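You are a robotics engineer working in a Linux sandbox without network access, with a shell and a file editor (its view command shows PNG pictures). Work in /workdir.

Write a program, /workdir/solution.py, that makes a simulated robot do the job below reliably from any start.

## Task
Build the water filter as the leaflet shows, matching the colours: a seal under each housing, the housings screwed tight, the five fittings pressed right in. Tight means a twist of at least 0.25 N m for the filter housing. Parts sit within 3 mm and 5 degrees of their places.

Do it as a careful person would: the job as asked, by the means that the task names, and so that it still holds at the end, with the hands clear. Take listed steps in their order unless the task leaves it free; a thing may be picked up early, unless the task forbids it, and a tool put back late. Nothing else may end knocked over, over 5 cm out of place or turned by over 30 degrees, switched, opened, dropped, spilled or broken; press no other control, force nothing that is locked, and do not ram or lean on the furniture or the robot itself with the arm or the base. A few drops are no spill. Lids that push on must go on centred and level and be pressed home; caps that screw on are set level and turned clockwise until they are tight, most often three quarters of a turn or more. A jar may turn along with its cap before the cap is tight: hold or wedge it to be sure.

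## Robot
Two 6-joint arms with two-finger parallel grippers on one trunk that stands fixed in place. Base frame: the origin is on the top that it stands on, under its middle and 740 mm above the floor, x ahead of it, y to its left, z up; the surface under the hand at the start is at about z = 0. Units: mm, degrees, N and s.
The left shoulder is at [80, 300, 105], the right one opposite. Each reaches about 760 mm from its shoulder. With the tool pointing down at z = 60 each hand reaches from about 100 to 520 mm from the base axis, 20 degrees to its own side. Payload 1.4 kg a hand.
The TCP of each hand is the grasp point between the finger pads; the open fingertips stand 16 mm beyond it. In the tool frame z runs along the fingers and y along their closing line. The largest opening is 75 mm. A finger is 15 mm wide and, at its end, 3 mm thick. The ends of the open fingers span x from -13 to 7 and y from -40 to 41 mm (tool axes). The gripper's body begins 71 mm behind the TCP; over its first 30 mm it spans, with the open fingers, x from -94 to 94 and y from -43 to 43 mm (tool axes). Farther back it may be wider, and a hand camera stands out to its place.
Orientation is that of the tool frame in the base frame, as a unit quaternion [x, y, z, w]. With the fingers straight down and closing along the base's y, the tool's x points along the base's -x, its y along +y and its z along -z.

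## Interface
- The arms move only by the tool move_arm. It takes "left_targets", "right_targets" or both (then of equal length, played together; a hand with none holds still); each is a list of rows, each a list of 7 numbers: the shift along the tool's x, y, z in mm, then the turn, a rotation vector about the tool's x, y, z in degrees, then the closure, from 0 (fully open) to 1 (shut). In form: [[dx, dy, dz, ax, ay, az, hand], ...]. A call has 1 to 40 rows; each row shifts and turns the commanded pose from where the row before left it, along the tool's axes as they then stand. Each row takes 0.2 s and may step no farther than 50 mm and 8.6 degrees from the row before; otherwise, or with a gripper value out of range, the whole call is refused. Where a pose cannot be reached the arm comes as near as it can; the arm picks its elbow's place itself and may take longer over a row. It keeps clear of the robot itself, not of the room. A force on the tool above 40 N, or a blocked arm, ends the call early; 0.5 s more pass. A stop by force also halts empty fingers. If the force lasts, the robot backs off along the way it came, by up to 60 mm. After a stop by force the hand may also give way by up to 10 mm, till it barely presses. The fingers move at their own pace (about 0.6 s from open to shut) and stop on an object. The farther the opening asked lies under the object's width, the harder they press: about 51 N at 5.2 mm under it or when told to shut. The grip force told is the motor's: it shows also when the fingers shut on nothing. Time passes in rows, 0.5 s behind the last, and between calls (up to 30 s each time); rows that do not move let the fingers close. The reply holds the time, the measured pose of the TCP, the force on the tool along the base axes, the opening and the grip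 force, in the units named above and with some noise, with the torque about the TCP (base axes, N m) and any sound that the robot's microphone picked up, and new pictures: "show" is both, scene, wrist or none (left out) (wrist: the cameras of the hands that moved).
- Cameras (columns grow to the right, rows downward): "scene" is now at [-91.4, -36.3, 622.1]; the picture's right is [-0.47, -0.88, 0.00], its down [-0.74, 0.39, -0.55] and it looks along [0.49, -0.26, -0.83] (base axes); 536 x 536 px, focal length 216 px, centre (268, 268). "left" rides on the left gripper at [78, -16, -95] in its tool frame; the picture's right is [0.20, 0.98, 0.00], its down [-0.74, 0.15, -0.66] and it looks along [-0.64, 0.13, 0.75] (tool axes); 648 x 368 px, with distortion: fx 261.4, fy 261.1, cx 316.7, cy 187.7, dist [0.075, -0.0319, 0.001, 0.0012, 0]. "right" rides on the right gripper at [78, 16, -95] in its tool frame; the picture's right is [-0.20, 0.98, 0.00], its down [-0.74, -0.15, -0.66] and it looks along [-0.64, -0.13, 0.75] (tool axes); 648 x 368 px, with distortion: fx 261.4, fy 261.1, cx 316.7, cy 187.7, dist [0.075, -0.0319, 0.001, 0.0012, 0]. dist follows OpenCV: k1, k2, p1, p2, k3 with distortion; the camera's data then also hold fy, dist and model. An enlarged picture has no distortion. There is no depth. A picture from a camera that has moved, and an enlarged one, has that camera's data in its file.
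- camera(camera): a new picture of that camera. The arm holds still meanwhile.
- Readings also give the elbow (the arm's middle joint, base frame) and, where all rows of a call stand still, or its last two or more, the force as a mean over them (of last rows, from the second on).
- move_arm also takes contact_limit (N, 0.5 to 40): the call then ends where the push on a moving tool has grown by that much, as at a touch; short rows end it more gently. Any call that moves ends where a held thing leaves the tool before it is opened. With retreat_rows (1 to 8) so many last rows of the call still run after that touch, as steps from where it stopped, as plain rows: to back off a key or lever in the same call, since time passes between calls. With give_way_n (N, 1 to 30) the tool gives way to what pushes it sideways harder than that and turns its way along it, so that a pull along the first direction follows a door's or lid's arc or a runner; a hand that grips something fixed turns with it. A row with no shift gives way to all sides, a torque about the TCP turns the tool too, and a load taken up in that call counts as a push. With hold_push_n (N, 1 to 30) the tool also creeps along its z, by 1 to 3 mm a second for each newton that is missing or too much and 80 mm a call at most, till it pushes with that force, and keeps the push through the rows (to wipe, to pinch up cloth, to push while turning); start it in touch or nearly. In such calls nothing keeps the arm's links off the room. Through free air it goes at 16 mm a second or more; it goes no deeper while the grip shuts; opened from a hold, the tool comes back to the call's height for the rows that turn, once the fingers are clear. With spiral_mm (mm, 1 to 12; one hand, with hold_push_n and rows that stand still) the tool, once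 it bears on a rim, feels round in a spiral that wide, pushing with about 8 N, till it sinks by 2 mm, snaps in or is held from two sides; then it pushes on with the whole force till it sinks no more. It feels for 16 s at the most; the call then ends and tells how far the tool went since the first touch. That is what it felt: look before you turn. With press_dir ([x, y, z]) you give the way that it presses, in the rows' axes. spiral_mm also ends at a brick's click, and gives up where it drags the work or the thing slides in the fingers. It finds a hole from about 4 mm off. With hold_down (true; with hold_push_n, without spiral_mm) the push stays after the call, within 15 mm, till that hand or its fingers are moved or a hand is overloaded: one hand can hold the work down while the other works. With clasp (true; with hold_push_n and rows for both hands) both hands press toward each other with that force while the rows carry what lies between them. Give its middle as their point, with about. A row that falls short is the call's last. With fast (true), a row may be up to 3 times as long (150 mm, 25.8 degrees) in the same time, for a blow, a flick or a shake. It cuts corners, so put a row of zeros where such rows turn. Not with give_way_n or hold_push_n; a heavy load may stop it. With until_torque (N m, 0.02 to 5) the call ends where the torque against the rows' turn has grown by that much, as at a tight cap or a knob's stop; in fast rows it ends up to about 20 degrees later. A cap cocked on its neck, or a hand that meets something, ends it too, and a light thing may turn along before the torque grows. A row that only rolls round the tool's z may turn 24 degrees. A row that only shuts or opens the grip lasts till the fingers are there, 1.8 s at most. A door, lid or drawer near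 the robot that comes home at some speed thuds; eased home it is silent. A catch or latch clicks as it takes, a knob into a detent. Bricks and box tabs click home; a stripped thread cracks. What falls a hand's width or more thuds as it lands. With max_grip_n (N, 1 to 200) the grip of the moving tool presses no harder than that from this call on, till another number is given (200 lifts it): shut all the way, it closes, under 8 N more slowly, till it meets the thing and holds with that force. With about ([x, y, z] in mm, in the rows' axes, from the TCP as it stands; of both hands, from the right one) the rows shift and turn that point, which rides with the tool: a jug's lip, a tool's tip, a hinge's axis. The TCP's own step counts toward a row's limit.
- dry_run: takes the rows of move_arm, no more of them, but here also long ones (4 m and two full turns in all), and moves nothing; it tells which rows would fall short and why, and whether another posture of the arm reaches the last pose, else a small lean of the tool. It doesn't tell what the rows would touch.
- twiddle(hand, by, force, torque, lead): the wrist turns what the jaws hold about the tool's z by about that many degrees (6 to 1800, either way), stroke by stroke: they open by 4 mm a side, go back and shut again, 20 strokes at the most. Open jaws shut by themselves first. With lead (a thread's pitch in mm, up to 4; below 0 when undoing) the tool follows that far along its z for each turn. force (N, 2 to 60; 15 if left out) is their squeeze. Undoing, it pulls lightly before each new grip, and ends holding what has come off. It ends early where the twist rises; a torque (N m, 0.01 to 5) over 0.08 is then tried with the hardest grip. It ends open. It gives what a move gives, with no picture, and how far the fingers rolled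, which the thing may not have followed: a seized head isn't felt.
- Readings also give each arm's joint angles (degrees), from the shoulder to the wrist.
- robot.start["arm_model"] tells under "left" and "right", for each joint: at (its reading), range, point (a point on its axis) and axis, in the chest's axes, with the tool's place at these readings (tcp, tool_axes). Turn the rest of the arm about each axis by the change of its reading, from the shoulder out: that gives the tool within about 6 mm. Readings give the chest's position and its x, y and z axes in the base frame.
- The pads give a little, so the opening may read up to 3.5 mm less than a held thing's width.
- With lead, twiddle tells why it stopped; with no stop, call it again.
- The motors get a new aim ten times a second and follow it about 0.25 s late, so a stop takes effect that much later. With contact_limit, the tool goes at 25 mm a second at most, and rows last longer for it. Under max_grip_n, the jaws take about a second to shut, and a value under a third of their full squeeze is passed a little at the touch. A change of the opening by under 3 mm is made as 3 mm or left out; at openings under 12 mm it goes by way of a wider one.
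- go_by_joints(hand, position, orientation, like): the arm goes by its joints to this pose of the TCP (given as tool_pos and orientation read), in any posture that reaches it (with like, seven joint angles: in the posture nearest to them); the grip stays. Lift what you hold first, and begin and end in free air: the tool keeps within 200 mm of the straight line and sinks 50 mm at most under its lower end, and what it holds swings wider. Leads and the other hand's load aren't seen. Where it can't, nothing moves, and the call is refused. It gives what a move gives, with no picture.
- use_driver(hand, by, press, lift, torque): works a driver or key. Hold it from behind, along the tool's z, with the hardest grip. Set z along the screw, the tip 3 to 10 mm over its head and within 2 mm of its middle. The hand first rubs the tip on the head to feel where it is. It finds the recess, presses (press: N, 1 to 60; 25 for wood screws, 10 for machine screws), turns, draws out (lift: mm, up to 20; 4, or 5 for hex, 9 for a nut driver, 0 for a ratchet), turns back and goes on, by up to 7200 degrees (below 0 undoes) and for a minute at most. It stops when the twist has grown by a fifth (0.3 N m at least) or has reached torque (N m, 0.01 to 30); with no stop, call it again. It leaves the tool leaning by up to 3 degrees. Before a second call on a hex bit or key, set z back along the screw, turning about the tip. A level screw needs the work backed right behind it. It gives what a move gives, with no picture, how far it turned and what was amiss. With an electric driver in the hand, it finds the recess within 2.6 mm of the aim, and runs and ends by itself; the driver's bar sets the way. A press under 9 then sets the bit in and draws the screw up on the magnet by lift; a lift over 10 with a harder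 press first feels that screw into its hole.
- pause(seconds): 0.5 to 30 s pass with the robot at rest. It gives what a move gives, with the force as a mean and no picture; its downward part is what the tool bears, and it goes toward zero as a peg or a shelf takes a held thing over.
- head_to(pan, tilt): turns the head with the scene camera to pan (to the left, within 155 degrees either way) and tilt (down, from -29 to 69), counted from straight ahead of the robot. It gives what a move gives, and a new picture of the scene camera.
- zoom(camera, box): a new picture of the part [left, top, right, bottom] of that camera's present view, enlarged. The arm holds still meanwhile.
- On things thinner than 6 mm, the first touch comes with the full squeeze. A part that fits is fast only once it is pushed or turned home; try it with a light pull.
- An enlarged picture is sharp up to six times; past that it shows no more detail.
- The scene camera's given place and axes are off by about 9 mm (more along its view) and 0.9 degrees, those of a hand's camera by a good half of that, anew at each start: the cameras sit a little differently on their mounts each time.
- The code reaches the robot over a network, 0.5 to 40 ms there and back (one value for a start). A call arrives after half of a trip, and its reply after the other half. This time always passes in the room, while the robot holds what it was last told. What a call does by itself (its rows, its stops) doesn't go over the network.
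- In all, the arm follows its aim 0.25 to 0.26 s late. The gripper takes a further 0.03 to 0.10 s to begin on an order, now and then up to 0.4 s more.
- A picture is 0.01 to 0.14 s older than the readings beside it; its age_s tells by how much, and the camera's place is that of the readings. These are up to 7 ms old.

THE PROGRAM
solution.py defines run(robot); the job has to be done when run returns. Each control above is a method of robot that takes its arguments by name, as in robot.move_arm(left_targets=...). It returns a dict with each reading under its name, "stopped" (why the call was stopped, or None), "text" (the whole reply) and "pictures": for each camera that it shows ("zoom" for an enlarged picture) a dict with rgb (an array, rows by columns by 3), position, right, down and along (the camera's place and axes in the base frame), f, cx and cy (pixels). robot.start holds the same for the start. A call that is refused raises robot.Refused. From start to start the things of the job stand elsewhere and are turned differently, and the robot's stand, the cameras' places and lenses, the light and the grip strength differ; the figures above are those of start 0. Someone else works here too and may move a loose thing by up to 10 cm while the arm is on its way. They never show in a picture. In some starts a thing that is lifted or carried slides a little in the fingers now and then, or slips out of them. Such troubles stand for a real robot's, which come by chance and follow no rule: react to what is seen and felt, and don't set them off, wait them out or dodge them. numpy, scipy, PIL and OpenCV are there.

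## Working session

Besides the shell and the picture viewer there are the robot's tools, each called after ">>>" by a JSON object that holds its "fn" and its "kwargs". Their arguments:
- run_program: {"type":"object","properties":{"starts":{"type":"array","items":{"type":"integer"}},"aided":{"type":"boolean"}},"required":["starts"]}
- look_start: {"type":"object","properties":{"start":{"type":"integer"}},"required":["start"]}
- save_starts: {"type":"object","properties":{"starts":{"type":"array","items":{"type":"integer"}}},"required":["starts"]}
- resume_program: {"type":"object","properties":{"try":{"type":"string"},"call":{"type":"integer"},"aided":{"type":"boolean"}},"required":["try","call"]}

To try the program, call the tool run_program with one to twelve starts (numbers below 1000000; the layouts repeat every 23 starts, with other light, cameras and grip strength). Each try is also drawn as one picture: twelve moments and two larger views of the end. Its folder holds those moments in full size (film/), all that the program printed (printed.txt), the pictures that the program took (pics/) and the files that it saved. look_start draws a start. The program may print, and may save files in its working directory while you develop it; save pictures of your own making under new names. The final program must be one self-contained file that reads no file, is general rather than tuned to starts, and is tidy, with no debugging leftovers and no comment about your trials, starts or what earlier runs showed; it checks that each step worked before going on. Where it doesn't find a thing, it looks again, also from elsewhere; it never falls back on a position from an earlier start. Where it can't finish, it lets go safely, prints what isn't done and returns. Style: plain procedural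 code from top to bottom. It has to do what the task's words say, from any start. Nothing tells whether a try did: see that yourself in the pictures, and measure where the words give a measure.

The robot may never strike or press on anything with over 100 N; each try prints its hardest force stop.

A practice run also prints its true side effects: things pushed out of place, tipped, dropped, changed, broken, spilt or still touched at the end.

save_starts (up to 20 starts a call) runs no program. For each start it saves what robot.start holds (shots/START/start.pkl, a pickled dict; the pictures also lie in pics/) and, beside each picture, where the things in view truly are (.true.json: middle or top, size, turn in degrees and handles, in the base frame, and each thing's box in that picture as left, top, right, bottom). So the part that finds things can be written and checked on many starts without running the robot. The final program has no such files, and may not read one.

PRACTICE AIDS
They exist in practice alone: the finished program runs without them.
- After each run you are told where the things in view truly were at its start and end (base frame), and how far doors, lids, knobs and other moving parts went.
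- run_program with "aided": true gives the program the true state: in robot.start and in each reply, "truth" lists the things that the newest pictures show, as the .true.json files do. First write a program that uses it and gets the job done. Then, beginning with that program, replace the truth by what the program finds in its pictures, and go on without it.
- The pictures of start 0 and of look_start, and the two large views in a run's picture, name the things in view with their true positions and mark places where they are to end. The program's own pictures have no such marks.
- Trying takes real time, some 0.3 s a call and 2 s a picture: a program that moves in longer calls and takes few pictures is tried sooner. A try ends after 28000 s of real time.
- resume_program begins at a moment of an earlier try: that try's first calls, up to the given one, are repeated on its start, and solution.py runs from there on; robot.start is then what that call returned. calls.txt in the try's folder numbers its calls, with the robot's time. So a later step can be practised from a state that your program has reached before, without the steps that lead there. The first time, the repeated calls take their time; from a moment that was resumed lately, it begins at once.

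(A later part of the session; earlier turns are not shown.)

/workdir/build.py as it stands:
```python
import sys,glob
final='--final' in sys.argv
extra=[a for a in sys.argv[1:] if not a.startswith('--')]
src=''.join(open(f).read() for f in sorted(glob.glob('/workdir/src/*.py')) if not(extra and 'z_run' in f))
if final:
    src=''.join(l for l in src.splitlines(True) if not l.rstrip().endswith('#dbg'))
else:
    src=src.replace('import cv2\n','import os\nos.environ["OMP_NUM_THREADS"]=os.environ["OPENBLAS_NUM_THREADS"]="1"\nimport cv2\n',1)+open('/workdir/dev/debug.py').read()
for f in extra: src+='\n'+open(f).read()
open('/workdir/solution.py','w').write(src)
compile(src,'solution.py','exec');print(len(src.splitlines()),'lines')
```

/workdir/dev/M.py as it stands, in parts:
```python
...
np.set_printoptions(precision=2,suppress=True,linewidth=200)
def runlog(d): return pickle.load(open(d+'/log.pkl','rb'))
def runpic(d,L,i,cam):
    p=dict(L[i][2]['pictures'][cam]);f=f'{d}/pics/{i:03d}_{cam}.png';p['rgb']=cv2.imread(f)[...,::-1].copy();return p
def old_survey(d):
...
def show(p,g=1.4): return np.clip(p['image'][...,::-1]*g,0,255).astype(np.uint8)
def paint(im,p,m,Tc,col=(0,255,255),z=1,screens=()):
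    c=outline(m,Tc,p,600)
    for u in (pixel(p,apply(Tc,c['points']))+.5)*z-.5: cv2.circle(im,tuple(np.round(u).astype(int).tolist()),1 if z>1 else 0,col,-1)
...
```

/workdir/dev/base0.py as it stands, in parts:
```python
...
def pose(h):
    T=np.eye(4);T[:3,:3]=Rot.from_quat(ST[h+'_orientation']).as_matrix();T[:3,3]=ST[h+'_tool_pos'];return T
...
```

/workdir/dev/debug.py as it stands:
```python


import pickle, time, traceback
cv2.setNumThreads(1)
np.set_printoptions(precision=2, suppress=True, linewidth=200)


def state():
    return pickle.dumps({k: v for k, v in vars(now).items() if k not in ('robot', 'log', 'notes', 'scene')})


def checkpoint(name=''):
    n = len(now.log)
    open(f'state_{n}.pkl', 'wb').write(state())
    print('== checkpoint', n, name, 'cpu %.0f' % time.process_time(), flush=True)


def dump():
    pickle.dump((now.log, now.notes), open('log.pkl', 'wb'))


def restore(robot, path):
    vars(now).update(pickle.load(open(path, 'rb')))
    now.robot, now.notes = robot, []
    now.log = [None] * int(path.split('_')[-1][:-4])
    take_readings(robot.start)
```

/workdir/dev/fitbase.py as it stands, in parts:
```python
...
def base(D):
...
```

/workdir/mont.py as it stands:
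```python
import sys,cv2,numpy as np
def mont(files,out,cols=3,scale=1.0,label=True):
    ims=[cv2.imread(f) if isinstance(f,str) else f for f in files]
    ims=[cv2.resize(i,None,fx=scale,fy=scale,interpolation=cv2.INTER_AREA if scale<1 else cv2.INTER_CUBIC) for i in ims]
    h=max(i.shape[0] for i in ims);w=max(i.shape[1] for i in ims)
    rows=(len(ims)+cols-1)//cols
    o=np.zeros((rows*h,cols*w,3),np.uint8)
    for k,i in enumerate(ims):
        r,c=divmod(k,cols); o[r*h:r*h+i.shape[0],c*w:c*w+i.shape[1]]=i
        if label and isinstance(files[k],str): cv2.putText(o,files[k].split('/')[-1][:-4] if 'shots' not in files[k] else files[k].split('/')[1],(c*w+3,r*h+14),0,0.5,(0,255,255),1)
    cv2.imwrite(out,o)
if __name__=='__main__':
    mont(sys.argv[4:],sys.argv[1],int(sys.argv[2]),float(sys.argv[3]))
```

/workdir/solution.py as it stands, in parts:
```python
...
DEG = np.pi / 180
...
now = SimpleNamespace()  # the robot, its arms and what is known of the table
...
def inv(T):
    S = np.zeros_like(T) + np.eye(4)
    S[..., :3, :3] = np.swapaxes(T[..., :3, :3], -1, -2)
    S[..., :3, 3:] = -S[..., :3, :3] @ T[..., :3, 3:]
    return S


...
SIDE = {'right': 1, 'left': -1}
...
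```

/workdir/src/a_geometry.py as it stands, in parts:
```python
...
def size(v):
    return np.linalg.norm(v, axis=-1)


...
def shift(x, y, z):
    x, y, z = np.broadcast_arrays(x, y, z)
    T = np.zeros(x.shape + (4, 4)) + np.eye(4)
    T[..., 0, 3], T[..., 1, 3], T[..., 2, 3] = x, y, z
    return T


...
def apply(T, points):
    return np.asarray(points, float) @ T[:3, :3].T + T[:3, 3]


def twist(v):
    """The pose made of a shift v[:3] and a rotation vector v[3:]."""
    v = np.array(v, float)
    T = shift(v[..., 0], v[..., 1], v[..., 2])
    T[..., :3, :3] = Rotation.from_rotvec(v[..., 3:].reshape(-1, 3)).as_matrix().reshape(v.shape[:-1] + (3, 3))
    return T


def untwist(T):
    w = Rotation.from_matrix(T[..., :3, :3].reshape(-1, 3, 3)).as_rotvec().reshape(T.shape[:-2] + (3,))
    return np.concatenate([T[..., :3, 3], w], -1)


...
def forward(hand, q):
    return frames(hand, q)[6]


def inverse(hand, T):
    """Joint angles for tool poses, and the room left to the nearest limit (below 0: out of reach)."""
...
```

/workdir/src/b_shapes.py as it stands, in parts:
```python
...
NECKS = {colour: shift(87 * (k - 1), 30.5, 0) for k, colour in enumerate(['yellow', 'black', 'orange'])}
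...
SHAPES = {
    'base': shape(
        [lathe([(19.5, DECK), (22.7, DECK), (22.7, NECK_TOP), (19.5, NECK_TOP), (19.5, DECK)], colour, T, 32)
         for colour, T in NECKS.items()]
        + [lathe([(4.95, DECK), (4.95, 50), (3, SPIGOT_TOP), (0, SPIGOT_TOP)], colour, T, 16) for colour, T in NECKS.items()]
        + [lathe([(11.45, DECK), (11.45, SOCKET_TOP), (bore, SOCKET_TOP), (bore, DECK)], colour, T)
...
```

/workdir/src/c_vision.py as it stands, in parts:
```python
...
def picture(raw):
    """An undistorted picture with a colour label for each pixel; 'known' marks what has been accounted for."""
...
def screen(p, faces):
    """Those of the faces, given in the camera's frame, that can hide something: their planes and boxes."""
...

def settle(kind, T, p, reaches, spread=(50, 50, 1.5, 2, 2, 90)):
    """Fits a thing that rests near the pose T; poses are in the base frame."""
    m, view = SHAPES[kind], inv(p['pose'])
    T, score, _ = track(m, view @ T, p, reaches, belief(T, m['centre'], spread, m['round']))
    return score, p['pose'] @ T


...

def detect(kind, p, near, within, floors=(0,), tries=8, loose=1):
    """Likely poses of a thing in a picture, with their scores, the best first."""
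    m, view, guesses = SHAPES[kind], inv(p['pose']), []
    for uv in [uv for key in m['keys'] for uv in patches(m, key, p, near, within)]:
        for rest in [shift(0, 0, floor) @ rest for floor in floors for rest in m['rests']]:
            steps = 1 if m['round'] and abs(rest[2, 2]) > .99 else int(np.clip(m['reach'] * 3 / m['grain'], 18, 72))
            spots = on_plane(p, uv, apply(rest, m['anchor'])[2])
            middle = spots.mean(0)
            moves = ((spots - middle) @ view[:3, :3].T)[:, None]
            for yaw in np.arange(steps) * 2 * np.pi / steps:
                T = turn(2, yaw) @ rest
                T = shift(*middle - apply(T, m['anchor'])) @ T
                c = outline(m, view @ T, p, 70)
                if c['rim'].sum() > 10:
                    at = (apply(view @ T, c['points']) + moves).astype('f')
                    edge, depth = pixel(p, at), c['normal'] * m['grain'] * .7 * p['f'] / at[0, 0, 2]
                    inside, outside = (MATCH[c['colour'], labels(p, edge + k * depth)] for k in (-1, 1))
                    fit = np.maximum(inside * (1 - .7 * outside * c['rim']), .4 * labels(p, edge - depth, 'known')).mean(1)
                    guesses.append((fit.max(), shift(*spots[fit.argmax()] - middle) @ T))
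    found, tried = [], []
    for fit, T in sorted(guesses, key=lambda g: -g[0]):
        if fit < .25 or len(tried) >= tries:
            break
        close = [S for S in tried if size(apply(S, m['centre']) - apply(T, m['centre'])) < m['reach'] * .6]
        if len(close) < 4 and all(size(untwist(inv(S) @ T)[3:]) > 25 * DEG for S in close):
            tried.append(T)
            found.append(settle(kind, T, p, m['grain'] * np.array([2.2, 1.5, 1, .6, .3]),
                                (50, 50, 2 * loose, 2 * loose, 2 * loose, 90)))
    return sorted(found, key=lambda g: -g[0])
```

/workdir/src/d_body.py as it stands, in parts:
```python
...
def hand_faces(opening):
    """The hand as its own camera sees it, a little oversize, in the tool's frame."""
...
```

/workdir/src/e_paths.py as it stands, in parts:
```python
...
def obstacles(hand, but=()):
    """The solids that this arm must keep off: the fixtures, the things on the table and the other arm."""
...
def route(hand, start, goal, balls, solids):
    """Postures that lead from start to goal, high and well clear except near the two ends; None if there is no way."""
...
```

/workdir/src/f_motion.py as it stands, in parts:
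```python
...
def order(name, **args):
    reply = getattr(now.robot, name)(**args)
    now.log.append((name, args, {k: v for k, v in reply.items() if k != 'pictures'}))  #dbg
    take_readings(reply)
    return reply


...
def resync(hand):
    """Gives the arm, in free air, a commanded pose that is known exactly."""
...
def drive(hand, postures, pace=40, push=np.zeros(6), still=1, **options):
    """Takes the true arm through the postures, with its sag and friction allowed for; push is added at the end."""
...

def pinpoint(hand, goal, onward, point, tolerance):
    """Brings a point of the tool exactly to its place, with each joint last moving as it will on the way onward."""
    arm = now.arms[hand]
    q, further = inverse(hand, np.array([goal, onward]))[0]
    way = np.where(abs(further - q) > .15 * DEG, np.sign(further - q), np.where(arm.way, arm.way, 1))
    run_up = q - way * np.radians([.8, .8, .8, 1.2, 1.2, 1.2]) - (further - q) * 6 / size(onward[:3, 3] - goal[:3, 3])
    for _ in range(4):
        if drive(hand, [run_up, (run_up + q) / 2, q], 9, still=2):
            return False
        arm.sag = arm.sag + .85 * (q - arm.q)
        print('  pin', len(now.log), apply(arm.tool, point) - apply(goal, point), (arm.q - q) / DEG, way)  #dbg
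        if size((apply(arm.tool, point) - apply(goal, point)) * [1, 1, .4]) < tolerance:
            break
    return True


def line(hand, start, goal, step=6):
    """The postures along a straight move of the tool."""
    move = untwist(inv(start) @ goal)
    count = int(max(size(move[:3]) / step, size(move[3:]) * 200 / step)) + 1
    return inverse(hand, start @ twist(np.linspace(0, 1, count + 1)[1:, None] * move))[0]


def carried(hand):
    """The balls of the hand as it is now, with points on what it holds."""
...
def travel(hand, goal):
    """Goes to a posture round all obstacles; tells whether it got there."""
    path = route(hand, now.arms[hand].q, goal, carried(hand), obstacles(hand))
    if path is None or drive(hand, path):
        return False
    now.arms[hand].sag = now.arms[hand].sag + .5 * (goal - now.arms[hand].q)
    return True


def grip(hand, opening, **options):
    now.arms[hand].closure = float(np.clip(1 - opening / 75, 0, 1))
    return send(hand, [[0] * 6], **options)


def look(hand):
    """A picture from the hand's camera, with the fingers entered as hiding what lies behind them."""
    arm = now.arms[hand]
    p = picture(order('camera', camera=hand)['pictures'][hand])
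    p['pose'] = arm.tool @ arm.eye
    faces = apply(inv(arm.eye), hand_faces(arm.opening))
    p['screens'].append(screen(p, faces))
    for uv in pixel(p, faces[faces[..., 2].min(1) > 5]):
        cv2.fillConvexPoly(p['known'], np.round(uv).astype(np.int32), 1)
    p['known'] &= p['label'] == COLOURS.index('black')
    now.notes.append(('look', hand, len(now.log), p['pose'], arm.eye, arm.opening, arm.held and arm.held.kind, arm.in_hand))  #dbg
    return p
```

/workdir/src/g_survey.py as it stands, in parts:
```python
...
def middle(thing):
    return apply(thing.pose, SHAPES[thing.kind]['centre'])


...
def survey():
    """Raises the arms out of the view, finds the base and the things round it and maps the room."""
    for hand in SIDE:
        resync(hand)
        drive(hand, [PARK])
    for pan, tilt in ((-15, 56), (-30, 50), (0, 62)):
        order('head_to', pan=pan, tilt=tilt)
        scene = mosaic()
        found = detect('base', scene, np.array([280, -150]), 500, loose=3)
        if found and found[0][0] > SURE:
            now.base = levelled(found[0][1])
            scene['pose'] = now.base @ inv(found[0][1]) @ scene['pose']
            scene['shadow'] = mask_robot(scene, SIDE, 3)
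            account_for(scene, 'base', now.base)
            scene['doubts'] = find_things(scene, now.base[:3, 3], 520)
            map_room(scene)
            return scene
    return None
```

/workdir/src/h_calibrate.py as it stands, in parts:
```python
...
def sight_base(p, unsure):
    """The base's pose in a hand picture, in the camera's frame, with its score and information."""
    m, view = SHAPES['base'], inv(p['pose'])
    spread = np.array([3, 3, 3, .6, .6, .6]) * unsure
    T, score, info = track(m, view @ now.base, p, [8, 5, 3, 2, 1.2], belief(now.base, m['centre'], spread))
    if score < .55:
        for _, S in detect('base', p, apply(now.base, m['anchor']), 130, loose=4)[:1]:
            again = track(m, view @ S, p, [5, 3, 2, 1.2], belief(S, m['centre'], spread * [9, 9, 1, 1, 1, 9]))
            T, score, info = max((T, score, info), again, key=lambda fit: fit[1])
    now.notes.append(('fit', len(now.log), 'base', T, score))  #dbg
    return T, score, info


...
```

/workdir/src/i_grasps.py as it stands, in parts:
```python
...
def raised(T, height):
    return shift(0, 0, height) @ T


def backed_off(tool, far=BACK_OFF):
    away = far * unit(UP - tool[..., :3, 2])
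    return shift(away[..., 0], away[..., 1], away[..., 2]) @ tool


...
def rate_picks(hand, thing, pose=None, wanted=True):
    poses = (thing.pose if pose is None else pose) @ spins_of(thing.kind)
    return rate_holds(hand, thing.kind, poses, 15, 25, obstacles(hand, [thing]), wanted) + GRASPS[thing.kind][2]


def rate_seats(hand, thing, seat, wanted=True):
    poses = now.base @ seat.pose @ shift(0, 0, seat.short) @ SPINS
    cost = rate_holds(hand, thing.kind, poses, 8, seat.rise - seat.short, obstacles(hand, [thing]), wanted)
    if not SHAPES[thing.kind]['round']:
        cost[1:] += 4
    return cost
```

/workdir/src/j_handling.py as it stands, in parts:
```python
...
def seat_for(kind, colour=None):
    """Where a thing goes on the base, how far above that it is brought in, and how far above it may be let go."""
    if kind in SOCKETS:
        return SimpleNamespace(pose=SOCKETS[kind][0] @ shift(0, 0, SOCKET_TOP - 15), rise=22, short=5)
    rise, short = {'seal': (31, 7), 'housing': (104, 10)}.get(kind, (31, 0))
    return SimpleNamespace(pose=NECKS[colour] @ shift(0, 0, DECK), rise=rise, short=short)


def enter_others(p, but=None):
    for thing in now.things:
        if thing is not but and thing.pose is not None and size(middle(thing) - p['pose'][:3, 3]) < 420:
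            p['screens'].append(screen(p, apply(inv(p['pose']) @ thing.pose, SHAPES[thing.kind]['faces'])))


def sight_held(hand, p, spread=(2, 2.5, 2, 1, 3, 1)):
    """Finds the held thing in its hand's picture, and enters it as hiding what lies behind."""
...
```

View /tmp/a.png

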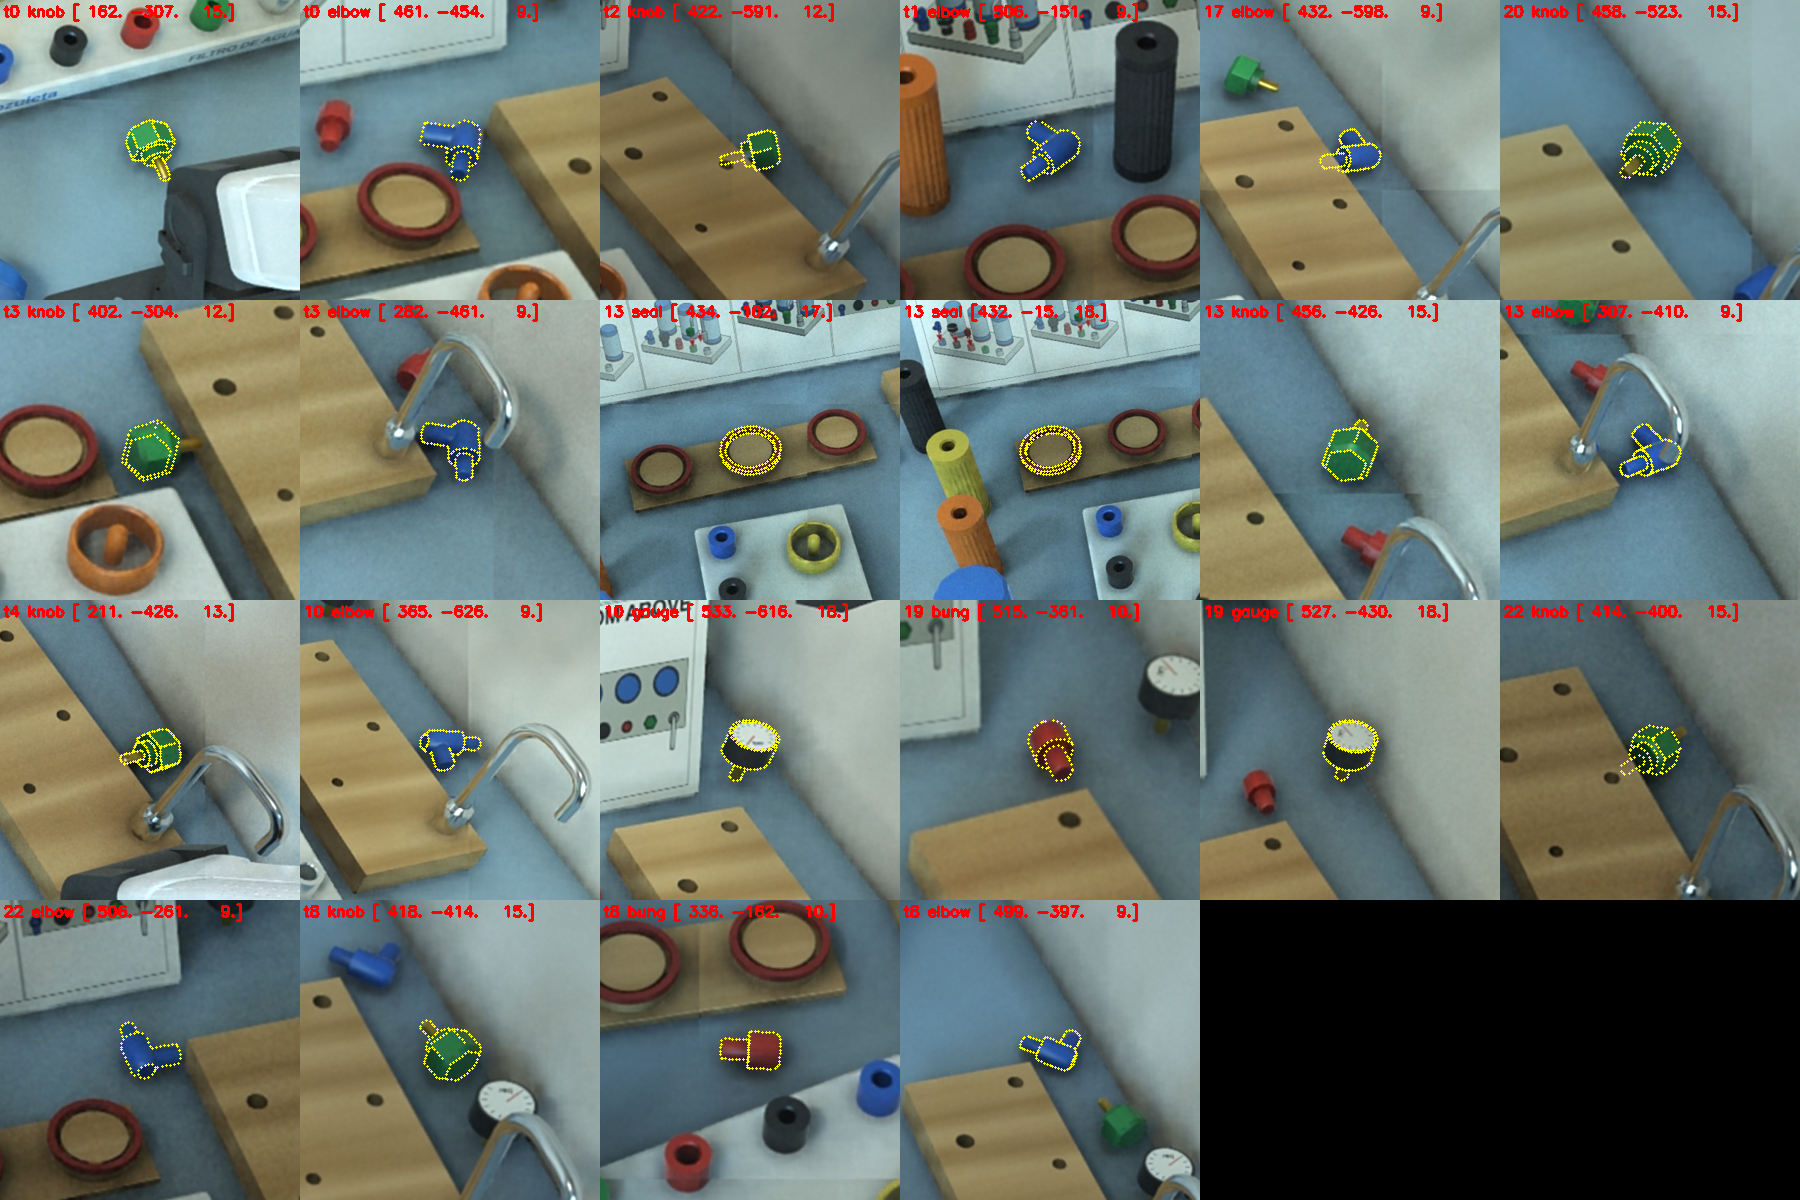

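```bash
cd /workdir; cat >> src/j_handling.py <<'E'


def approach(hand, tool, pace=12, tolerance=1.2):
    """Goes straight to a tool pose and makes up for what the soft joints leave."""
    arm = now.arms[hand]
    for _ in range(3):
        path = line(hand, arm.tool, tool)
        if drive(hand, path, pace, still=2):
            return False
        print('  app', len(now.log), arm.tool[:3, 3] - tool[:3, 3], (arm.q - path[-1]) / DEG, arm.force)  #dbg
        if size(arm.tool[:3, 3] - tool[:3, 3]) < tolerance:
            break
        arm.sag = arm.sag + .7 * (path[-1] - arm.q)
    return True


def take(hand, thing, spin, grasp, force):
    """Grips a thing that has just been sighted and lifts it; tells whether it is held."""
    arm, G, width = now.arms[hand], GRASPS[thing.kind][0][grasp], GRASPS[thing.kind][1][grasp]
    tool = thing.pose @ spin @ G @ shift(0, -arm.off_centre, 0)
    approach(hand, backed_off(tool, 25), 20, 99)
    approach(hand, tool)
    grip(hand, 0, max_grip_n=force)
    off = untwist(inv(arm.tool) @ tool)
    arm.held, arm.in_hand, thing.pose = thing, twist(off * [1, 0, 1, 0, 1, 0]) @ shift(0, arm.off_centre, 0) @ inv(G), None
    print('  grip', len(now.log), arm.opening, width)  #dbg
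    drive(hand, line(hand, arm.tool, raised(arm.tool, 28)), 12)
    return abs(arm.opening - width) < 6


def local_base(p):
    """Where the base lies as this hand's picture has it."""
    T, score, _ = sight_base(p, 1)
    print('  base', len(now.log), f'{score:.2f}', untwist(inv(now.base) @ p['pose'] @ T) * [1, 1, 1, 57, 57, 57])  #dbg
    return p['pose'] @ T if score > .4 else now.base
E
cat > /tmp/x2.py <<'E'
def plan(thing,seat):
    best=(np.inf,)
    for h in SIDE:
        a=rate_picks(h,thing);b=rate_seats(h,thing,seat,np.isfinite(a.min(0)));c=a.min(0)+b.min(0);g=c.argmin()
        if c[g]<best[0]: best=(c[g],h,g,SPINS[a[:,g].argmin()],SPINS[b[:,g].argmin()])
    return best
def fetch(thing,seat,force):
    c,h,g,s0,s1=plan(thing,seat);arm=now.arms[h];G=GRASPS[thing.kind][0][g];w=GRASPS[thing.kind][1][g]
    print('PLAN',thing.kind,c,h,'lean',np.degrees(np.arctan2(G[2,0],-G[2,2])),inv(G)[:3,3])
    grip(h,min(w+15,75),max_grip_n=200)
    assert travel(h,inverse(h,backed_off(thing.pose@s0@G))[0])
    p=look(h);enter_others(p,thing);sc,T=settle(thing.kind,thing.pose,p,[10,6,4,2.5,1.5,1]);print('  seen',len(now.log),sc,apply(T,SHAPES[thing.kind]['centre'])-middle(thing),apply(T,SHAPES[thing.kind]['centre']))
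    now.notes.append(('fit',len(now.log),thing.kind,inv(p['pose'])@T,sc))
    thing.pose=T;take(h,thing,s0,g,force);sight_held(h,look(h))
    return h,s1
def over(h,seat,s1,height,tol=.6):
    arm=now.arms[h]
    assert travel(h,inverse(h,now.base@seat.pose@shift(0,0,seat.rise+6)@s1@inv(arm.in_hand))[0])
    for k in range(3):
        p=look(h);enter_others(p);sight_held(h,p);B=local_base(p)
        e=untwist(inv(B@seat.pose@s1)@arm.tool@arm.in_hand);print('  OFF',e[:3],e[3:]/DEG)
        if k and size(e[:2])<tol or k==2: break
        goal=B@seat.pose@shift(0,0,height)@s1@inv(arm.in_hand)
        pinpoint(h,goal,raised(goal,-12),arm.in_hand[:3,3],tol)
    return B
def lower(h,B,seat,s1,heights):
    arm=now.arms[h]
    for z in heights:
        st=drive(h,line(h,arm.tool,B@seat.pose@shift(0,0,z)@s1@inv(arm.in_hand),3),6,still=3)
        e=untwist(inv(B@seat.pose@s1)@arm.tool@arm.in_hand);print('  low',len(now.log),z,e[:3],e[3:]/DEG,arm.force,st)
def let_go(h,spare=8):
    arm=now.arms[h];t=arm.held;t.pose=arm.tool@arm.in_hand
    grip(h,min(75,max(arm.opening+spare+3,30)),max_grip_n=200);arm.held=None
    drive(h,line(h,arm.tool,backed_off(arm.tool)),12)
    p=look(h);enter_others(p,t);B=local_base(p);return t,p,B
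def check(t,p,B,seat,z=0):
    T0=B@seat.pose@shift(0,0,z);sc,T=settle(t.kind,T0,p,[6,4,2.5,1.5,1],(2,2,6,4,4,90));e=untwist(inv(B@seat.pose)@T);print('  SEATED',len(now.log),sc,e[:3],e[3:]/DEG)
    now.notes.append(('fit',len(now.log),t.kind,inv(p['pose'])@T,sc));t.pose=now.base@inv(B)@T;t.seat=seat
E
cat > /tmp/x3.py <<'E'
def run(robot):
    restore(robot,'/workdir/runs/011_start1/state_48.pkl')
    try:
        for h,a in now.arms.items():
            a.off_centre=0.;print(h,(a.aim-a.read)/DEG);resync(h);print(now.log[-1][2]['text'][-200:],now.log[-1][2]['time_s'],(a.aim-a.read)/DEG)
        for t,col,f in zip([t for t in now.things if t.kind=='seal'],NECKS,(3,6,2)):
            seat=seat_for('seal',col);h,s1=fetch(t,seat,f);B=over(h,seat,s1,19);lower(h,B,seat,s1,(12,7));t,p,B=let_go(h);check(t,p,B,seat);checkpoint('seal')
        for col in NECKS:
            t=[t for t in now.things if t.kind==col][0]
            seat=seat_for(col,col);h,s1=fetch(t,seat,200);B=over(h,seat,s1,27);lower(h,B,seat,s1,(18,10,4,0,-4));t,p,B=let_go(h);check(t,p,B,seat);checkpoint(col)
    finally: dump()
E
python build.py /tmp/x2.py /tmp/x3.py
```

```text
1276 lines
```

>>> {"fn": "resume_program", "kwargs": {"try": "runs/011_start1", "call": 48}}

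```text
start 1: the program crashed; ended at 193 s after 40 calls; force stops 0; side effects: wf base is still touched; picture: runs/012_start1/film.png
truly, at the start (base frame, mm): filter base middle [293.0, -115.0, 27.0], turned -90.0 degrees; seal ring middle [426.0, -28.0, 19.0], turned 90.0 degrees; sediment cartridge middle [80.0, -90.0, 48.0], turned 79.0 degrees; seal ring middle [426.0, -115.0, 19.0], turned 90.0 degrees; carbon cartridge middle [501.0, -214.0, 48.0], turned 77.0 degrees; seal ring middle [426.0, -202.0, 19.0], turned 90.0 degrees; resin cartridge middle [510.0, -76.0, 48.0], turned 26.0 degrees; filter housing middle [281.0, 70.0, 28.0], turned 170.0 degrees; filter housing middle [237.0, 186.0, 53.0], turned 96.0 degrees; filter housing middle [449.0, 120.0, 28.0], turned -97.0 degrees; inlet elbow middle [519.0, -154.0, 8.0], turned 31.0 degrees; drain bung middle [514.0, -5.0, 11.0], turned -12.0 degrees; tap knob middle [623.0, -351.0, 15.0], turned 110.0 degrees; swan spout middle [242.0, -347.0, 75.0], turned -99.0 degrees; pilot nozzle middle [398.0, 300.0, 38.0], turned 90.0 degrees; flame probe middle [398.0, 258.0, 38.0], turned 90.0 degrees
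truly, at the end (base frame, mm): filter base middle [318.0, -132.0, 27.0], turned -97.0 degrees; seal ring middle [429.0, -32.0, 19.0], turned 88.0 degrees; sediment cartridge middle [80.0, -90.0, 48.0], turned 79.0 degrees; seal ring middle [430.0, -117.0, 19.0], turned 88.0 degrees; carbon cartridge middle [501.0, -214.0, 48.0], turned 77.0 degrees; seal ring middle [428.0, -204.0, 19.0], turned 88.0 degrees; resin cartridge middle [510.0, -76.0, 48.0], turned 26.0 degrees; filter housing middle [281.0, 70.0, 28.0], turned 170.0 degrees; filter housing middle [237.0, 186.0, 53.0], turned 96.0 degrees; filter housing middle [449.0, 120.0, 28.0], turned -97.0 degrees; inlet elbow middle [519.0, -154.0, 8.0], turned 31.0 degrees; drain bung middle [514.0, -5.0, 11.0], turned -12.0 degrees; swan spout middle [242.0, -347.0, 75.0], turned -99.0 degrees; seal board middle [430.0, -117.0, 9.0], turned -92.0 degrees; water filter leaflet middle [649.0, -85.0, 133.0], turned -90.0 degrees; fittings block middle [360.0, -336.0, 12.0], turned -99.0 degrees
  0.24] [ 1.  1.  1. -1.  1. -1.]
  held 67 0.06 [-0.45 -1.06 -0.27 -0.05 -0.24 -0.95]
  base 67 0.50 [-1.04 -1.56 -1.96 -0.62  0.06  0.23]
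  OFF [-4.35  0.68 27.12] [-0.72  1.05 -0.39]
  pin 68 [ 3.27 -2.16  7.7 ] [-0.11 -0.53 -0.84  1.   -1.03  0.15] [ 1.  1.  1. -1.  1. -1.]
  pin 69 [ 3.07 -2.06  7.4 ] [-0.07 -0.52 -0.78  0.93 -1.03  0.21] [ 1.  1.  1. -1.  1. -1.]
  pin 70 [ 3.03 -2.13  7.2 ] [-0.02 -0.86 -0.23  0.42 -1.15  0.01] [ 1.  1.  1. -1.  1. -1.]
  pin 71 [ 2.91 -1.89  6.98] [-0.07 -0.95 -0.08  0.2  -0.96  0.19] [ 1.  1.  1. -1.  1. -1.]
  held 72 0.05 [-0.43 -0.43 -0.11 -0.03  0.5  10.31]
  base 72 0.47 [-1.82 -1.99 -2.91 -0.79  0.04  0.35]
  OFF [-4.19  0.73 27.1 ] [-0.82  1.19 -0.37]
  low 73 12 [-4.    2.55 23.04] [-0.24  1.24 -0.14] [-0.2 -3.3 27. ] None
  low 74 7 [-3.8   3.06 21.27] [-0.08  1.52  0.08] [-0.3 -3.7 28.4] None
  base 77 0.55 [ 0.56 -1.29 -0.64 -0.48 -0.33 -0.03]
  SEATED 77 0.07041190608788983 [-0.72 -0.95 -1.3 ] [ 1.54 -0.5  10.1 ]
== checkpoint 77 seal cpu 2
PLAN seal 8.16802213172324 right lean -9.999999999999996 [ 0.43  0.   12.46]
  seen 80 0.6698968352637653 [-0.41 -1.27 -2.2 ] [426.92 -33.37  15.19]
  app 81 [-49.28   4.84  -6.18] [0.73 0.31 1.86 6.37 9.27 1.53] [-3.8  0.9 12.3]
  app 82 [-50.68   1.46  14.69] [ 0.66 -1.57  0.23  9.35  8.97  0.97] [-4.9 -0.1 17.7]
  app 83 [-49.58   0.06  12.58] [ 1.27 -1.62  0.66  8.88  6.91  0.78] [-16.3  -4.5  22.9]
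STOP 84 stopped in row 11 (right hand): the arm was blocked (hand on something outside); the commanded pose is now the measured one 
  grip 85 25.7 58
  held 87 0.03 [-0.13 -0.07 -0.07  0.28  0.2   2.7 ]
STOP 88 stopped in row 12 (right hand): the held thing left the tool; the commanded pose is now the measured one 
Traceback (most recent call last):
  File "solution.py", line 1272, in run
    seat=seat_for('seal',col);h,s1=fetch(t,seat,f);B=over(h,seat,s1,19);lower(h,B,seat,s1,(12,7));t,p,B=let_go(h);check(t,p,B,seat);checkpoint('seal')
                                                     ~~~~^^^^^^^^^^^^^^
  File "solution.py", line 1244, in over
    assert travel(h,inverse(h,now.base@seat.pose@shift(0,0,seat.rise+6)@s1@inv(arm.in_hand))[0])
           ~~~~~~^^^^^^^^^^^^^^^^^^^^^^^^^^^^^^^^^^^^^^^^^^^^^^^^^^^^^^^^^^^^^^^^^^^^^^^^^^^^^^^
AssertionError
```

```bash
cd /workdir; head -50 runs/012_start1/printed.txt | cut -c1-220; ls runs/012_start1/pics | tail -20; cat > dev/fits.py <<'E'
# usage: fits.py RUN [from to] : the hand pictures with the fitted outlines
exec(open('/workdir/dev/M.py').read())
d=glob.glob(f'/workdir/runs/{sys.argv[1]}*')[0];log,notes=pickle.load(open(d+'/log.pkl','rb'))
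sel=[int(a) for a in sys.argv[2:]];ims=[]
def rawpic(d,h,i):
    j=json.load(open(f'{d}/pics/{i:03d}_{h}.json'));return j
for n in notes:
    if n[0]!='look' or (len(sel)==2 and not sel[0]<=n[2]<=sel[1]) or (len(sel) not in (0,2) and n[2] not in sel): continue
    h,i=n[1:3];p=picture(dict(n[8],rgb=cv2.imread(f'{d}/pics/{i:03d}_{h}.png')[...,::-1].copy()))
    p['screens'].append(screen(p,apply(inv(n[4]),hand_faces(n[5]))))
    im=show(p,1.25);txt=str(i)
    for f in notes:
        if f[0]=='fit' and f[1]==i: paint(im,p,SHAPES[f[2]],f[3],(0,255,0) if f[2]=='base' else (0,255,255));txt+=f' {f[2]} {f[4]:.2f}'
    cv2.putText(im,txt,(5,20),0,.6,(0,0,255),2);ims.append(im)
ims=ims[:12];k=2 if len(ims)<5 else 3;ims+=[ims[0]*0]*(-len(ims)%k)
im=np.vstack([np.hstack(ims[i:i+k]) for i in range(0,len(ims),k)])
cv2.imwrite('/tmp/a.png',cv2.resize(im,None,fx=1.4,fy=1.4) if k==2 else im)
E
python - <<'E'
s=open('/workdir/src/f_motion.py').read()
s=s.replace("    p = picture(order('camera', camera=hand)['pictures'][hand])\n","    raw = order('camera', camera=hand)['pictures'][hand]\n    p = picture(raw)\n")
s=s.replace("arm.held and arm.held.kind, arm.in_hand))  #dbg","arm.held and arm.held.kind, arm.in_hand, dict(raw, rgb=0)))  #dbg")
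open('/workdir/src/f_motion.py','w').write(s)
import pickle
log,notes=pickle.load(open('/workdir/runs/012_start1/log.pkl','rb'))
st=pickle.load(open('/workdir/shots/1/start.pkl','rb'))
notes=[n+(dict(st['pictures'][n[1]],rgb=0),) if n[0]=='look' else n for n in notes]
pickle.dump((log,notes),open('/workdir/runs/012_start1/log.pkl','wb'))
E
timeout 100 python dev/fits.py 012
```

```text
right [ 0.32 -0.38  0.33 -0.84 -0.08  0.59]
 -29.7, 0.0, 69.3, 48.7, 88.0, -1.0]
right_elbow: [-50.9, -296.7, 333.9]
chest position: [0.1, 0.0, 105.1]
chest axes: [[1.0, 0.0, 0.0], [0.0, 1.0, 0.0], [0.0, 0.0, 1.0]]
head pan, tilt: [-15.0, 56.0] 111.9 [ 0.15 -0.11  0.07 -0.12 -0.07  0.08]
left [ 0.99  0.03 -0.33 -0.31 -0.26 -0.56]
 -29.7, 0.0, 69.3, 48.7, 88.0, -1.0]
right_elbow: [-50.9, -296.7, 333.9]
chest position: [0.1, 0.0, 105.1]
chest axes: [[1.0, 0.0, 0.0], [0.0, 1.0, 0.0], [0.0, 0.0, 1.0]]
head pan, tilt: [-15.0, 56.0] 112.7 [ 0.14 -0.22  0.03 -0.13 -0.05 -0.07]
PLAN seal 7.513540817740209 right lean -7.016709298534876e-15 [ 0.   0.  12.5]
  seen 53 0.6243246421260168 [-1.52  0.7  -2.38] [ 424.37 -118.37   15.26]
  app 54 [0.81 1.64 1.15] [ 0.13  0.16 -0.53  0.27  0.03 -0.36] [0.2 0.3 0.8]
  app 55 [1.05 1.7  1.62] [ 0.09 -0.07 -0.31  0.06  0.11 -0.46] [ 0.1 -0.2  0.9]
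  app 56 [-0.48 -0.14 -1.12] [ 0.08  0.03  0.25 -0.21 -0.16  0.16] [0.8 0.3 1.1]
  app 57 [-1.65 -0.25 -1.15] [-0.    0.04  0.19  0.13  0.25 -0.09] [-3.1 -1.  -0.3]
  grip 58 51.6 58
STOP 59 stopped in row 6 (right hand): the held thing left the tool; the commanded pose is now the measured one 
  held 60 0.07 [ 0.45 -0.14 -0.37  0.01 -1.1   3.46]
  held 62 0.04 [ -0.06   0.49   0.06   0.06   0.08 -11.04]
  base 62 0.49 [ 0.26 -0.12 -0.49 -0.28 -0.02  0.2 ]
  OFF [ 1.85 -2.38 37.51] [-0.32 -0.06 -0.36]
  pin 63 [ 1.36 -2.82  6.89] [-0.26 -0.59 -0.7   1.16 -0.34  0.32] [ 1.  1.  1. -1.  1. -1.]
  pin 64 [ 2.56 -3.39  6.92] [-0.17 -0.56 -0.64  1.06 -0.95  0.19] [ 1.  1.  1. -1.  1. -1.]
  pin 65 [ 2.71 -1.68  7.07] [ 0.04 -0.91 -0.14  0.28 -1.09  0.03] [ 1.  1.  1. -1.  1. -1.]
  pin 66 [ 2.31 -1.54  6.55] [-0.12 -0.8  -0.26  0.36 -0.63  0.24] [ 1.  1.  1. -1.  1. -1.]
  held 67 0.06 [-0.45 -1.06 -0.27 -0.05 -0.24 -0.95]
  base 67 0.50 [-1.04 -1.56 -1.96 -0.62  0.06  0.23]
  OFF [-4.35  0.68 27.12] [-0.72  1.05 -0.39]
  pin 68 [ 3.27 -2.16  7.7 ] [-0.11 -0.53 -0.84  1.   -1.03  0.15] [ 1.  1.  1. -1.  1. -1.]
  pin 69 [ 3.07 -2.06  7.4 ] [-0.07 -0.52 -0.78  0.93 -1.03  0.21] [ 1.  1.  1. -1.  1. -1.]
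  pin 70 [ 3.03 -2.13  7.2 ] [-0.02 -0.86 -0.23  0.42 -1.15  0.01] [ 1.  1.  1. -1.  1. -1.]
  pin 71 [ 2.91 -1.89  6.98] [-0.07 -0.95 -0.08  0.2  -0.96  0.19] [ 1.  1.  1. -1.  1. -1.]
  held 72 0.05 [-0.43 -0.43 -0.11 -0.03  0.5  10.31]
  base 72 0.47 [-1.82 -1.99 -2.91 -0.79  0.04  0.35]
  OFF [-4.19  0.73 27.1 ] [-0.82  1.19 -0.37]
  low 73 12 [-4.    2.55 23.04] [-0.24  1.24 -0.14] [-0.2 -3.3 27. ] None
  low 74 7 [-3.8   3.06 21.27] [-0.08  1.52  0.08] [-0.3 -3.7 28.4] None
  base 77 0.55 [ 0.56 -1.29 -0.64 -0.48 -0.33 -0.03]
  SEATED 77 0.07041190608788983 [-0.72 -0.95 -1.3 ] [ 1.54 -0.5  10.1 ]
== checkpoint 77 seal cpu 2
PLAN seal 8.16802213172324 right lean -9.999999999999996 [ 0.43  0.   12.46]
  seen 80 0.6698968352637653 [-0.41 -1.27 -2.2 ] [426.92 -33.37  15.19]
  app 81 [-49.28   4.84  -6.18] [0.73 0.31 1.86 6.37 9.27 1.53] [-3.8  0.9 12.3]
  app 82 [-50.68   1.46  14.69] [ 0.66 -1.57  0.23  9.35  8.97  0.97] [-4.9 -0.1 17.7]
  app 83 [-49.58   0.06  12.58] [ 1.27 -1.62  0.66  8.88  6.91  0.78] [-16.3  -4.5  22.9]
STOP 84 stopped in row 11 (right hand): the arm was blocked (hand on something outside); the commanded pose is now the measured one 
  grip 85 25.7 58
067_right.json
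067_right.png
075_right.json
075_right.png
078_right.json
078_right.png
084_right.json
084_right.png
090_right.json
090_right.png
096_right.json
096_right.png
099_right.json
099_right.png
108_right.json
108_right.png[ WARN:0@0.412] global loadsave.cpp:275 findDecoder imread_('/workdir/runs/012_start1/pics/053_right.png'): can't open/read file: check file path/integrity
Traceback (most recent call last):
  File "/workdir/dev/fits.py", line 9, in <module>
    h,i=n[1:3];p=picture(dict(n[8],rgb=cv2.imread(f'{d}/pics/{i:03d}_{h}.png')[...,::-1].copy()))
                                       ~~~~~~~~~~~~~~~~~~~~~~~~~~~~~~~~~~~~~~~^^^^^^^^^^
TypeError: 'NoneType' object is not subscriptable
```

```bash
cd /workdir; ls runs/012_start1/pics/*.png | tr '\n' ' '; sed -n 46,62p runs/012_start1/calls.txt; python - <<'E'
s=open('/workdir/dev/fits.py').read()
s=s.replace("for n in notes:\n    if n[0]!='look' or","""looks=[n for n in notes if n[0]=='look'];files=sorted(glob.glob(d+'/pics/*_right.png')+glob.glob(d+'/pics/*_left.png'),key=lambda f:int(f.split('/')[-1].split('_')[0]))[-len(looks):]
for n,fn in zip(looks,files):
    if""").replace("f'{d}/pics/{i:03d}_{h}.png')[","fn)[")
open('/workdir/dev/fits.py','w').write(s)
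E
timeout 100 python dev/fits.py 012
```

```text
runs/012_start1/pics/067_right.png runs/012_start1/pics/075_right.png runs/012_start1/pics/078_right.png runs/012_start1/pics/084_right.png runs/012_start1/pics/090_right.png runs/012_start1/pics/096_right.png runs/012_start1/pics/099_right.png runs/012_start1/pics/108_right.png 46 104.5 s move_arm
47 104.5 s camera
48 111.2 s move_arm
49 111.9 s go_by_joints
50 112.7 s go_by_joints
51 113.5 s move_arm
52 119.9 s move_arm
53 119.9 s camera
54 122.3 s move_arm
55 124.2 s move_arm
56 125.4 s move_arm
57 126.5 s move_arm
58 128.8 s move_arm
59 130.9 s move_arm
60 130.9 s camera
61 133.7 s move_arm
62 133.7 s camera
```

View /tmp/a.png

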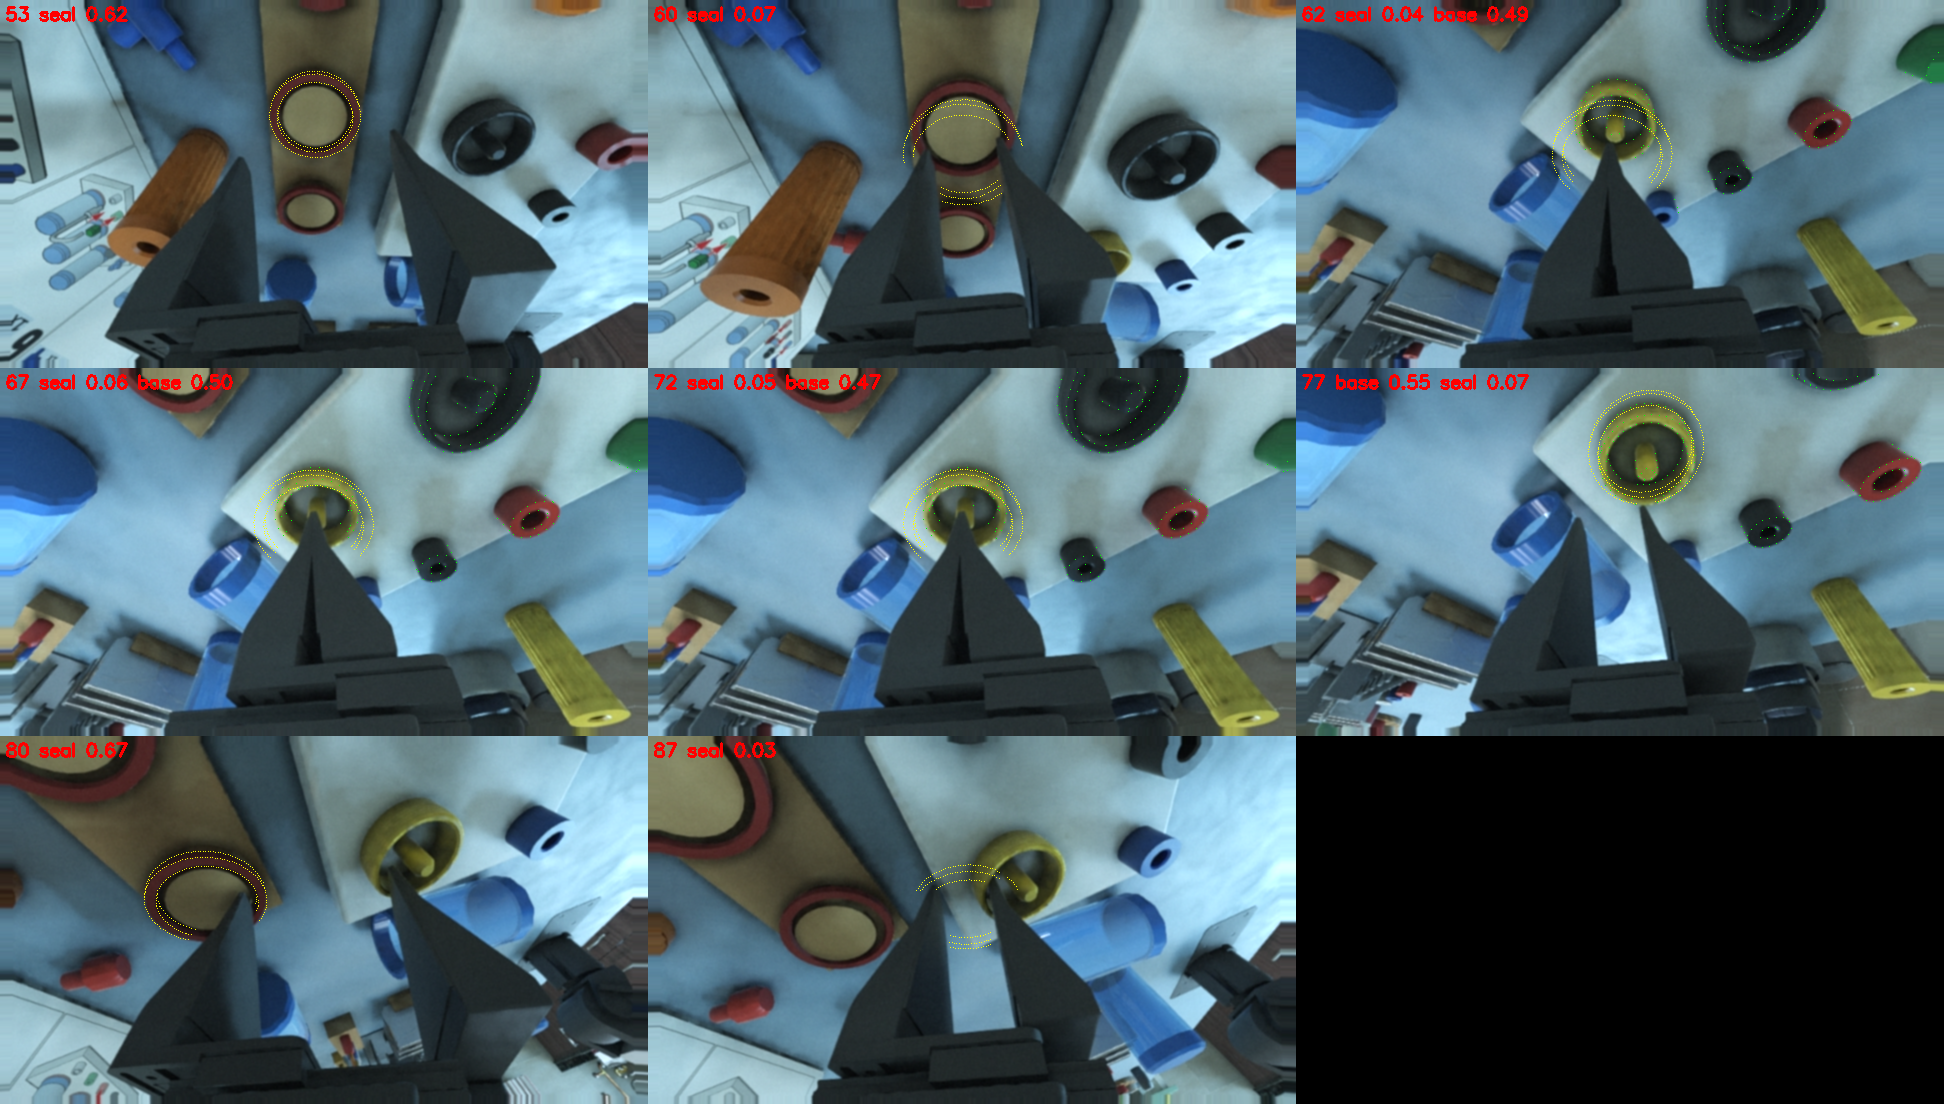

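```bash
cd /workdir; python - <<'E'
s=open('src/f_motion.py').read()
s=s.replace('''def pinpoint(''','''def learn_sag(hand, q, gain):
    """Adds what the arm is short of q to its allowance for sag; False where it is held up by something."""
    arm = now.arms[hand]
    free = size(arm.tool[:3, 3] - forward(hand, q)[:3, 3]) < 9 and size(arm.force) < 9
    if free:
        arm.sag = np.clip(arm.sag + gain * (q - arm.q), -1.2 * DEG, 1.2 * DEG)
    return free


def pinpoint(''')
s=s.replace('''        if drive(hand, [run_up, (run_up + q) / 2, q], 9, still=2):
            return False
        arm.sag = arm.sag + .85 * (q - arm.q)
''','''        if drive(hand, [run_up, (run_up + q) / 2, q], 9, still=2) or not learn_sag(hand, q, .85):
            return False
''')
s=s.replace('''    path = route(hand, now.arms[hand].q, goal, carried(hand), obstacles(hand))
    if path is None or drive(hand, path):
        return False
    now.arms[hand].sag = now.arms[hand].sag + .5 * (goal - now.arms[hand].q)
    return True
''','''    now.arms[hand].sag = now.arms[hand].sag / 2
    path = route(hand, now.arms[hand].q, goal, carried(hand), obstacles(hand))
    return path is not None and not drive(hand, path)
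''')
open('src/f_motion.py','w').write(s)
s=open('src/j_handling.py').read()
s=s.replace('''        arm.sag = arm.sag + .7 * (path[-1] - arm.q)
''','''        if not learn_sag(hand, path[-1], .5):
            return False
''').replace("tolerance=1.2","tolerance=1.6")
open('src/j_handling.py','w').write(s)
s=open('src/c_vision.py').read()
s=s.replace('''            found.append(settle(kind, T, p, m['grain'] * np.array([2.2, 1.5, 1, .6, .3]),
                                (50, 50, 2 * loose, 2 * loose, 2 * loose, 90)))
''','''            found.append(settle(kind, T, p, m['grain'] * np.array([2.2, 1.5, 1, .6, .3]), (50, 50, loose, loose, loose, 90)))
''').replace("tries=8, loose=1)","tries=8, loose=.5)").replace("spread=(50, 50, 1.5, 2, 2, 90)","spread=(50, 50, .5, 1, 1, 90)")
open('src/c_vision.py','w').write(s)
E
sed -i 's/loose=3)/loose=6)/' src/g_survey.py; sed -i 's/loose=4)/loose=8)/' src/h_calibrate.py
cat > /tmp/x3.py <<'E'
def run(robot):
    restore(robot,'/workdir/runs/011_start1/state_48.pkl')
    try:
        for h,a in now.arms.items():
            a.off_centre=0.;resync(h)
        t=[t for t in now.things if t.kind=='seal'][0];t.pose[2,3]=16;seat=seat_for('seal','yellow')
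        c,h,g,s0,s1=plan(t,seat);arm=now.arms[h];G=GRASPS['seal'][0][g]
        assert travel(h,inverse(h,backed_off(t.pose@s0@G))[0])
        p=look(h);sc,T=settle('seal',t.pose,p,[10,6,4,2.5,1.5,1]);print(T[:3,3],sc)
        tool=T@s0@G;approach(h,backed_off(tool,25),20,99);approach(h,tool)
        for o,f in[(62,200),(57,200),(54,200),(64,200),(0,1),(64,200),(56,200)]:
            grip(h,o,max_grip_n=f);r=order('pause',seconds=.6);print(o,f,arm.opening,r[h+'_grip_force']);look(h)
        drive(h,line(h,arm.tool,raised(arm.tool,28)),12);look(h);print(arm.opening)
        for o in (53,50,46):
            grip(h,o,max_grip_n=200);r=order('pause',seconds=.6);print(o,arm.opening,r[h+'_grip_force']);look(h)
    finally: dump()
E
python build.py /tmp/x2.py /tmp/x3.py
```

```text
1288 lines
```

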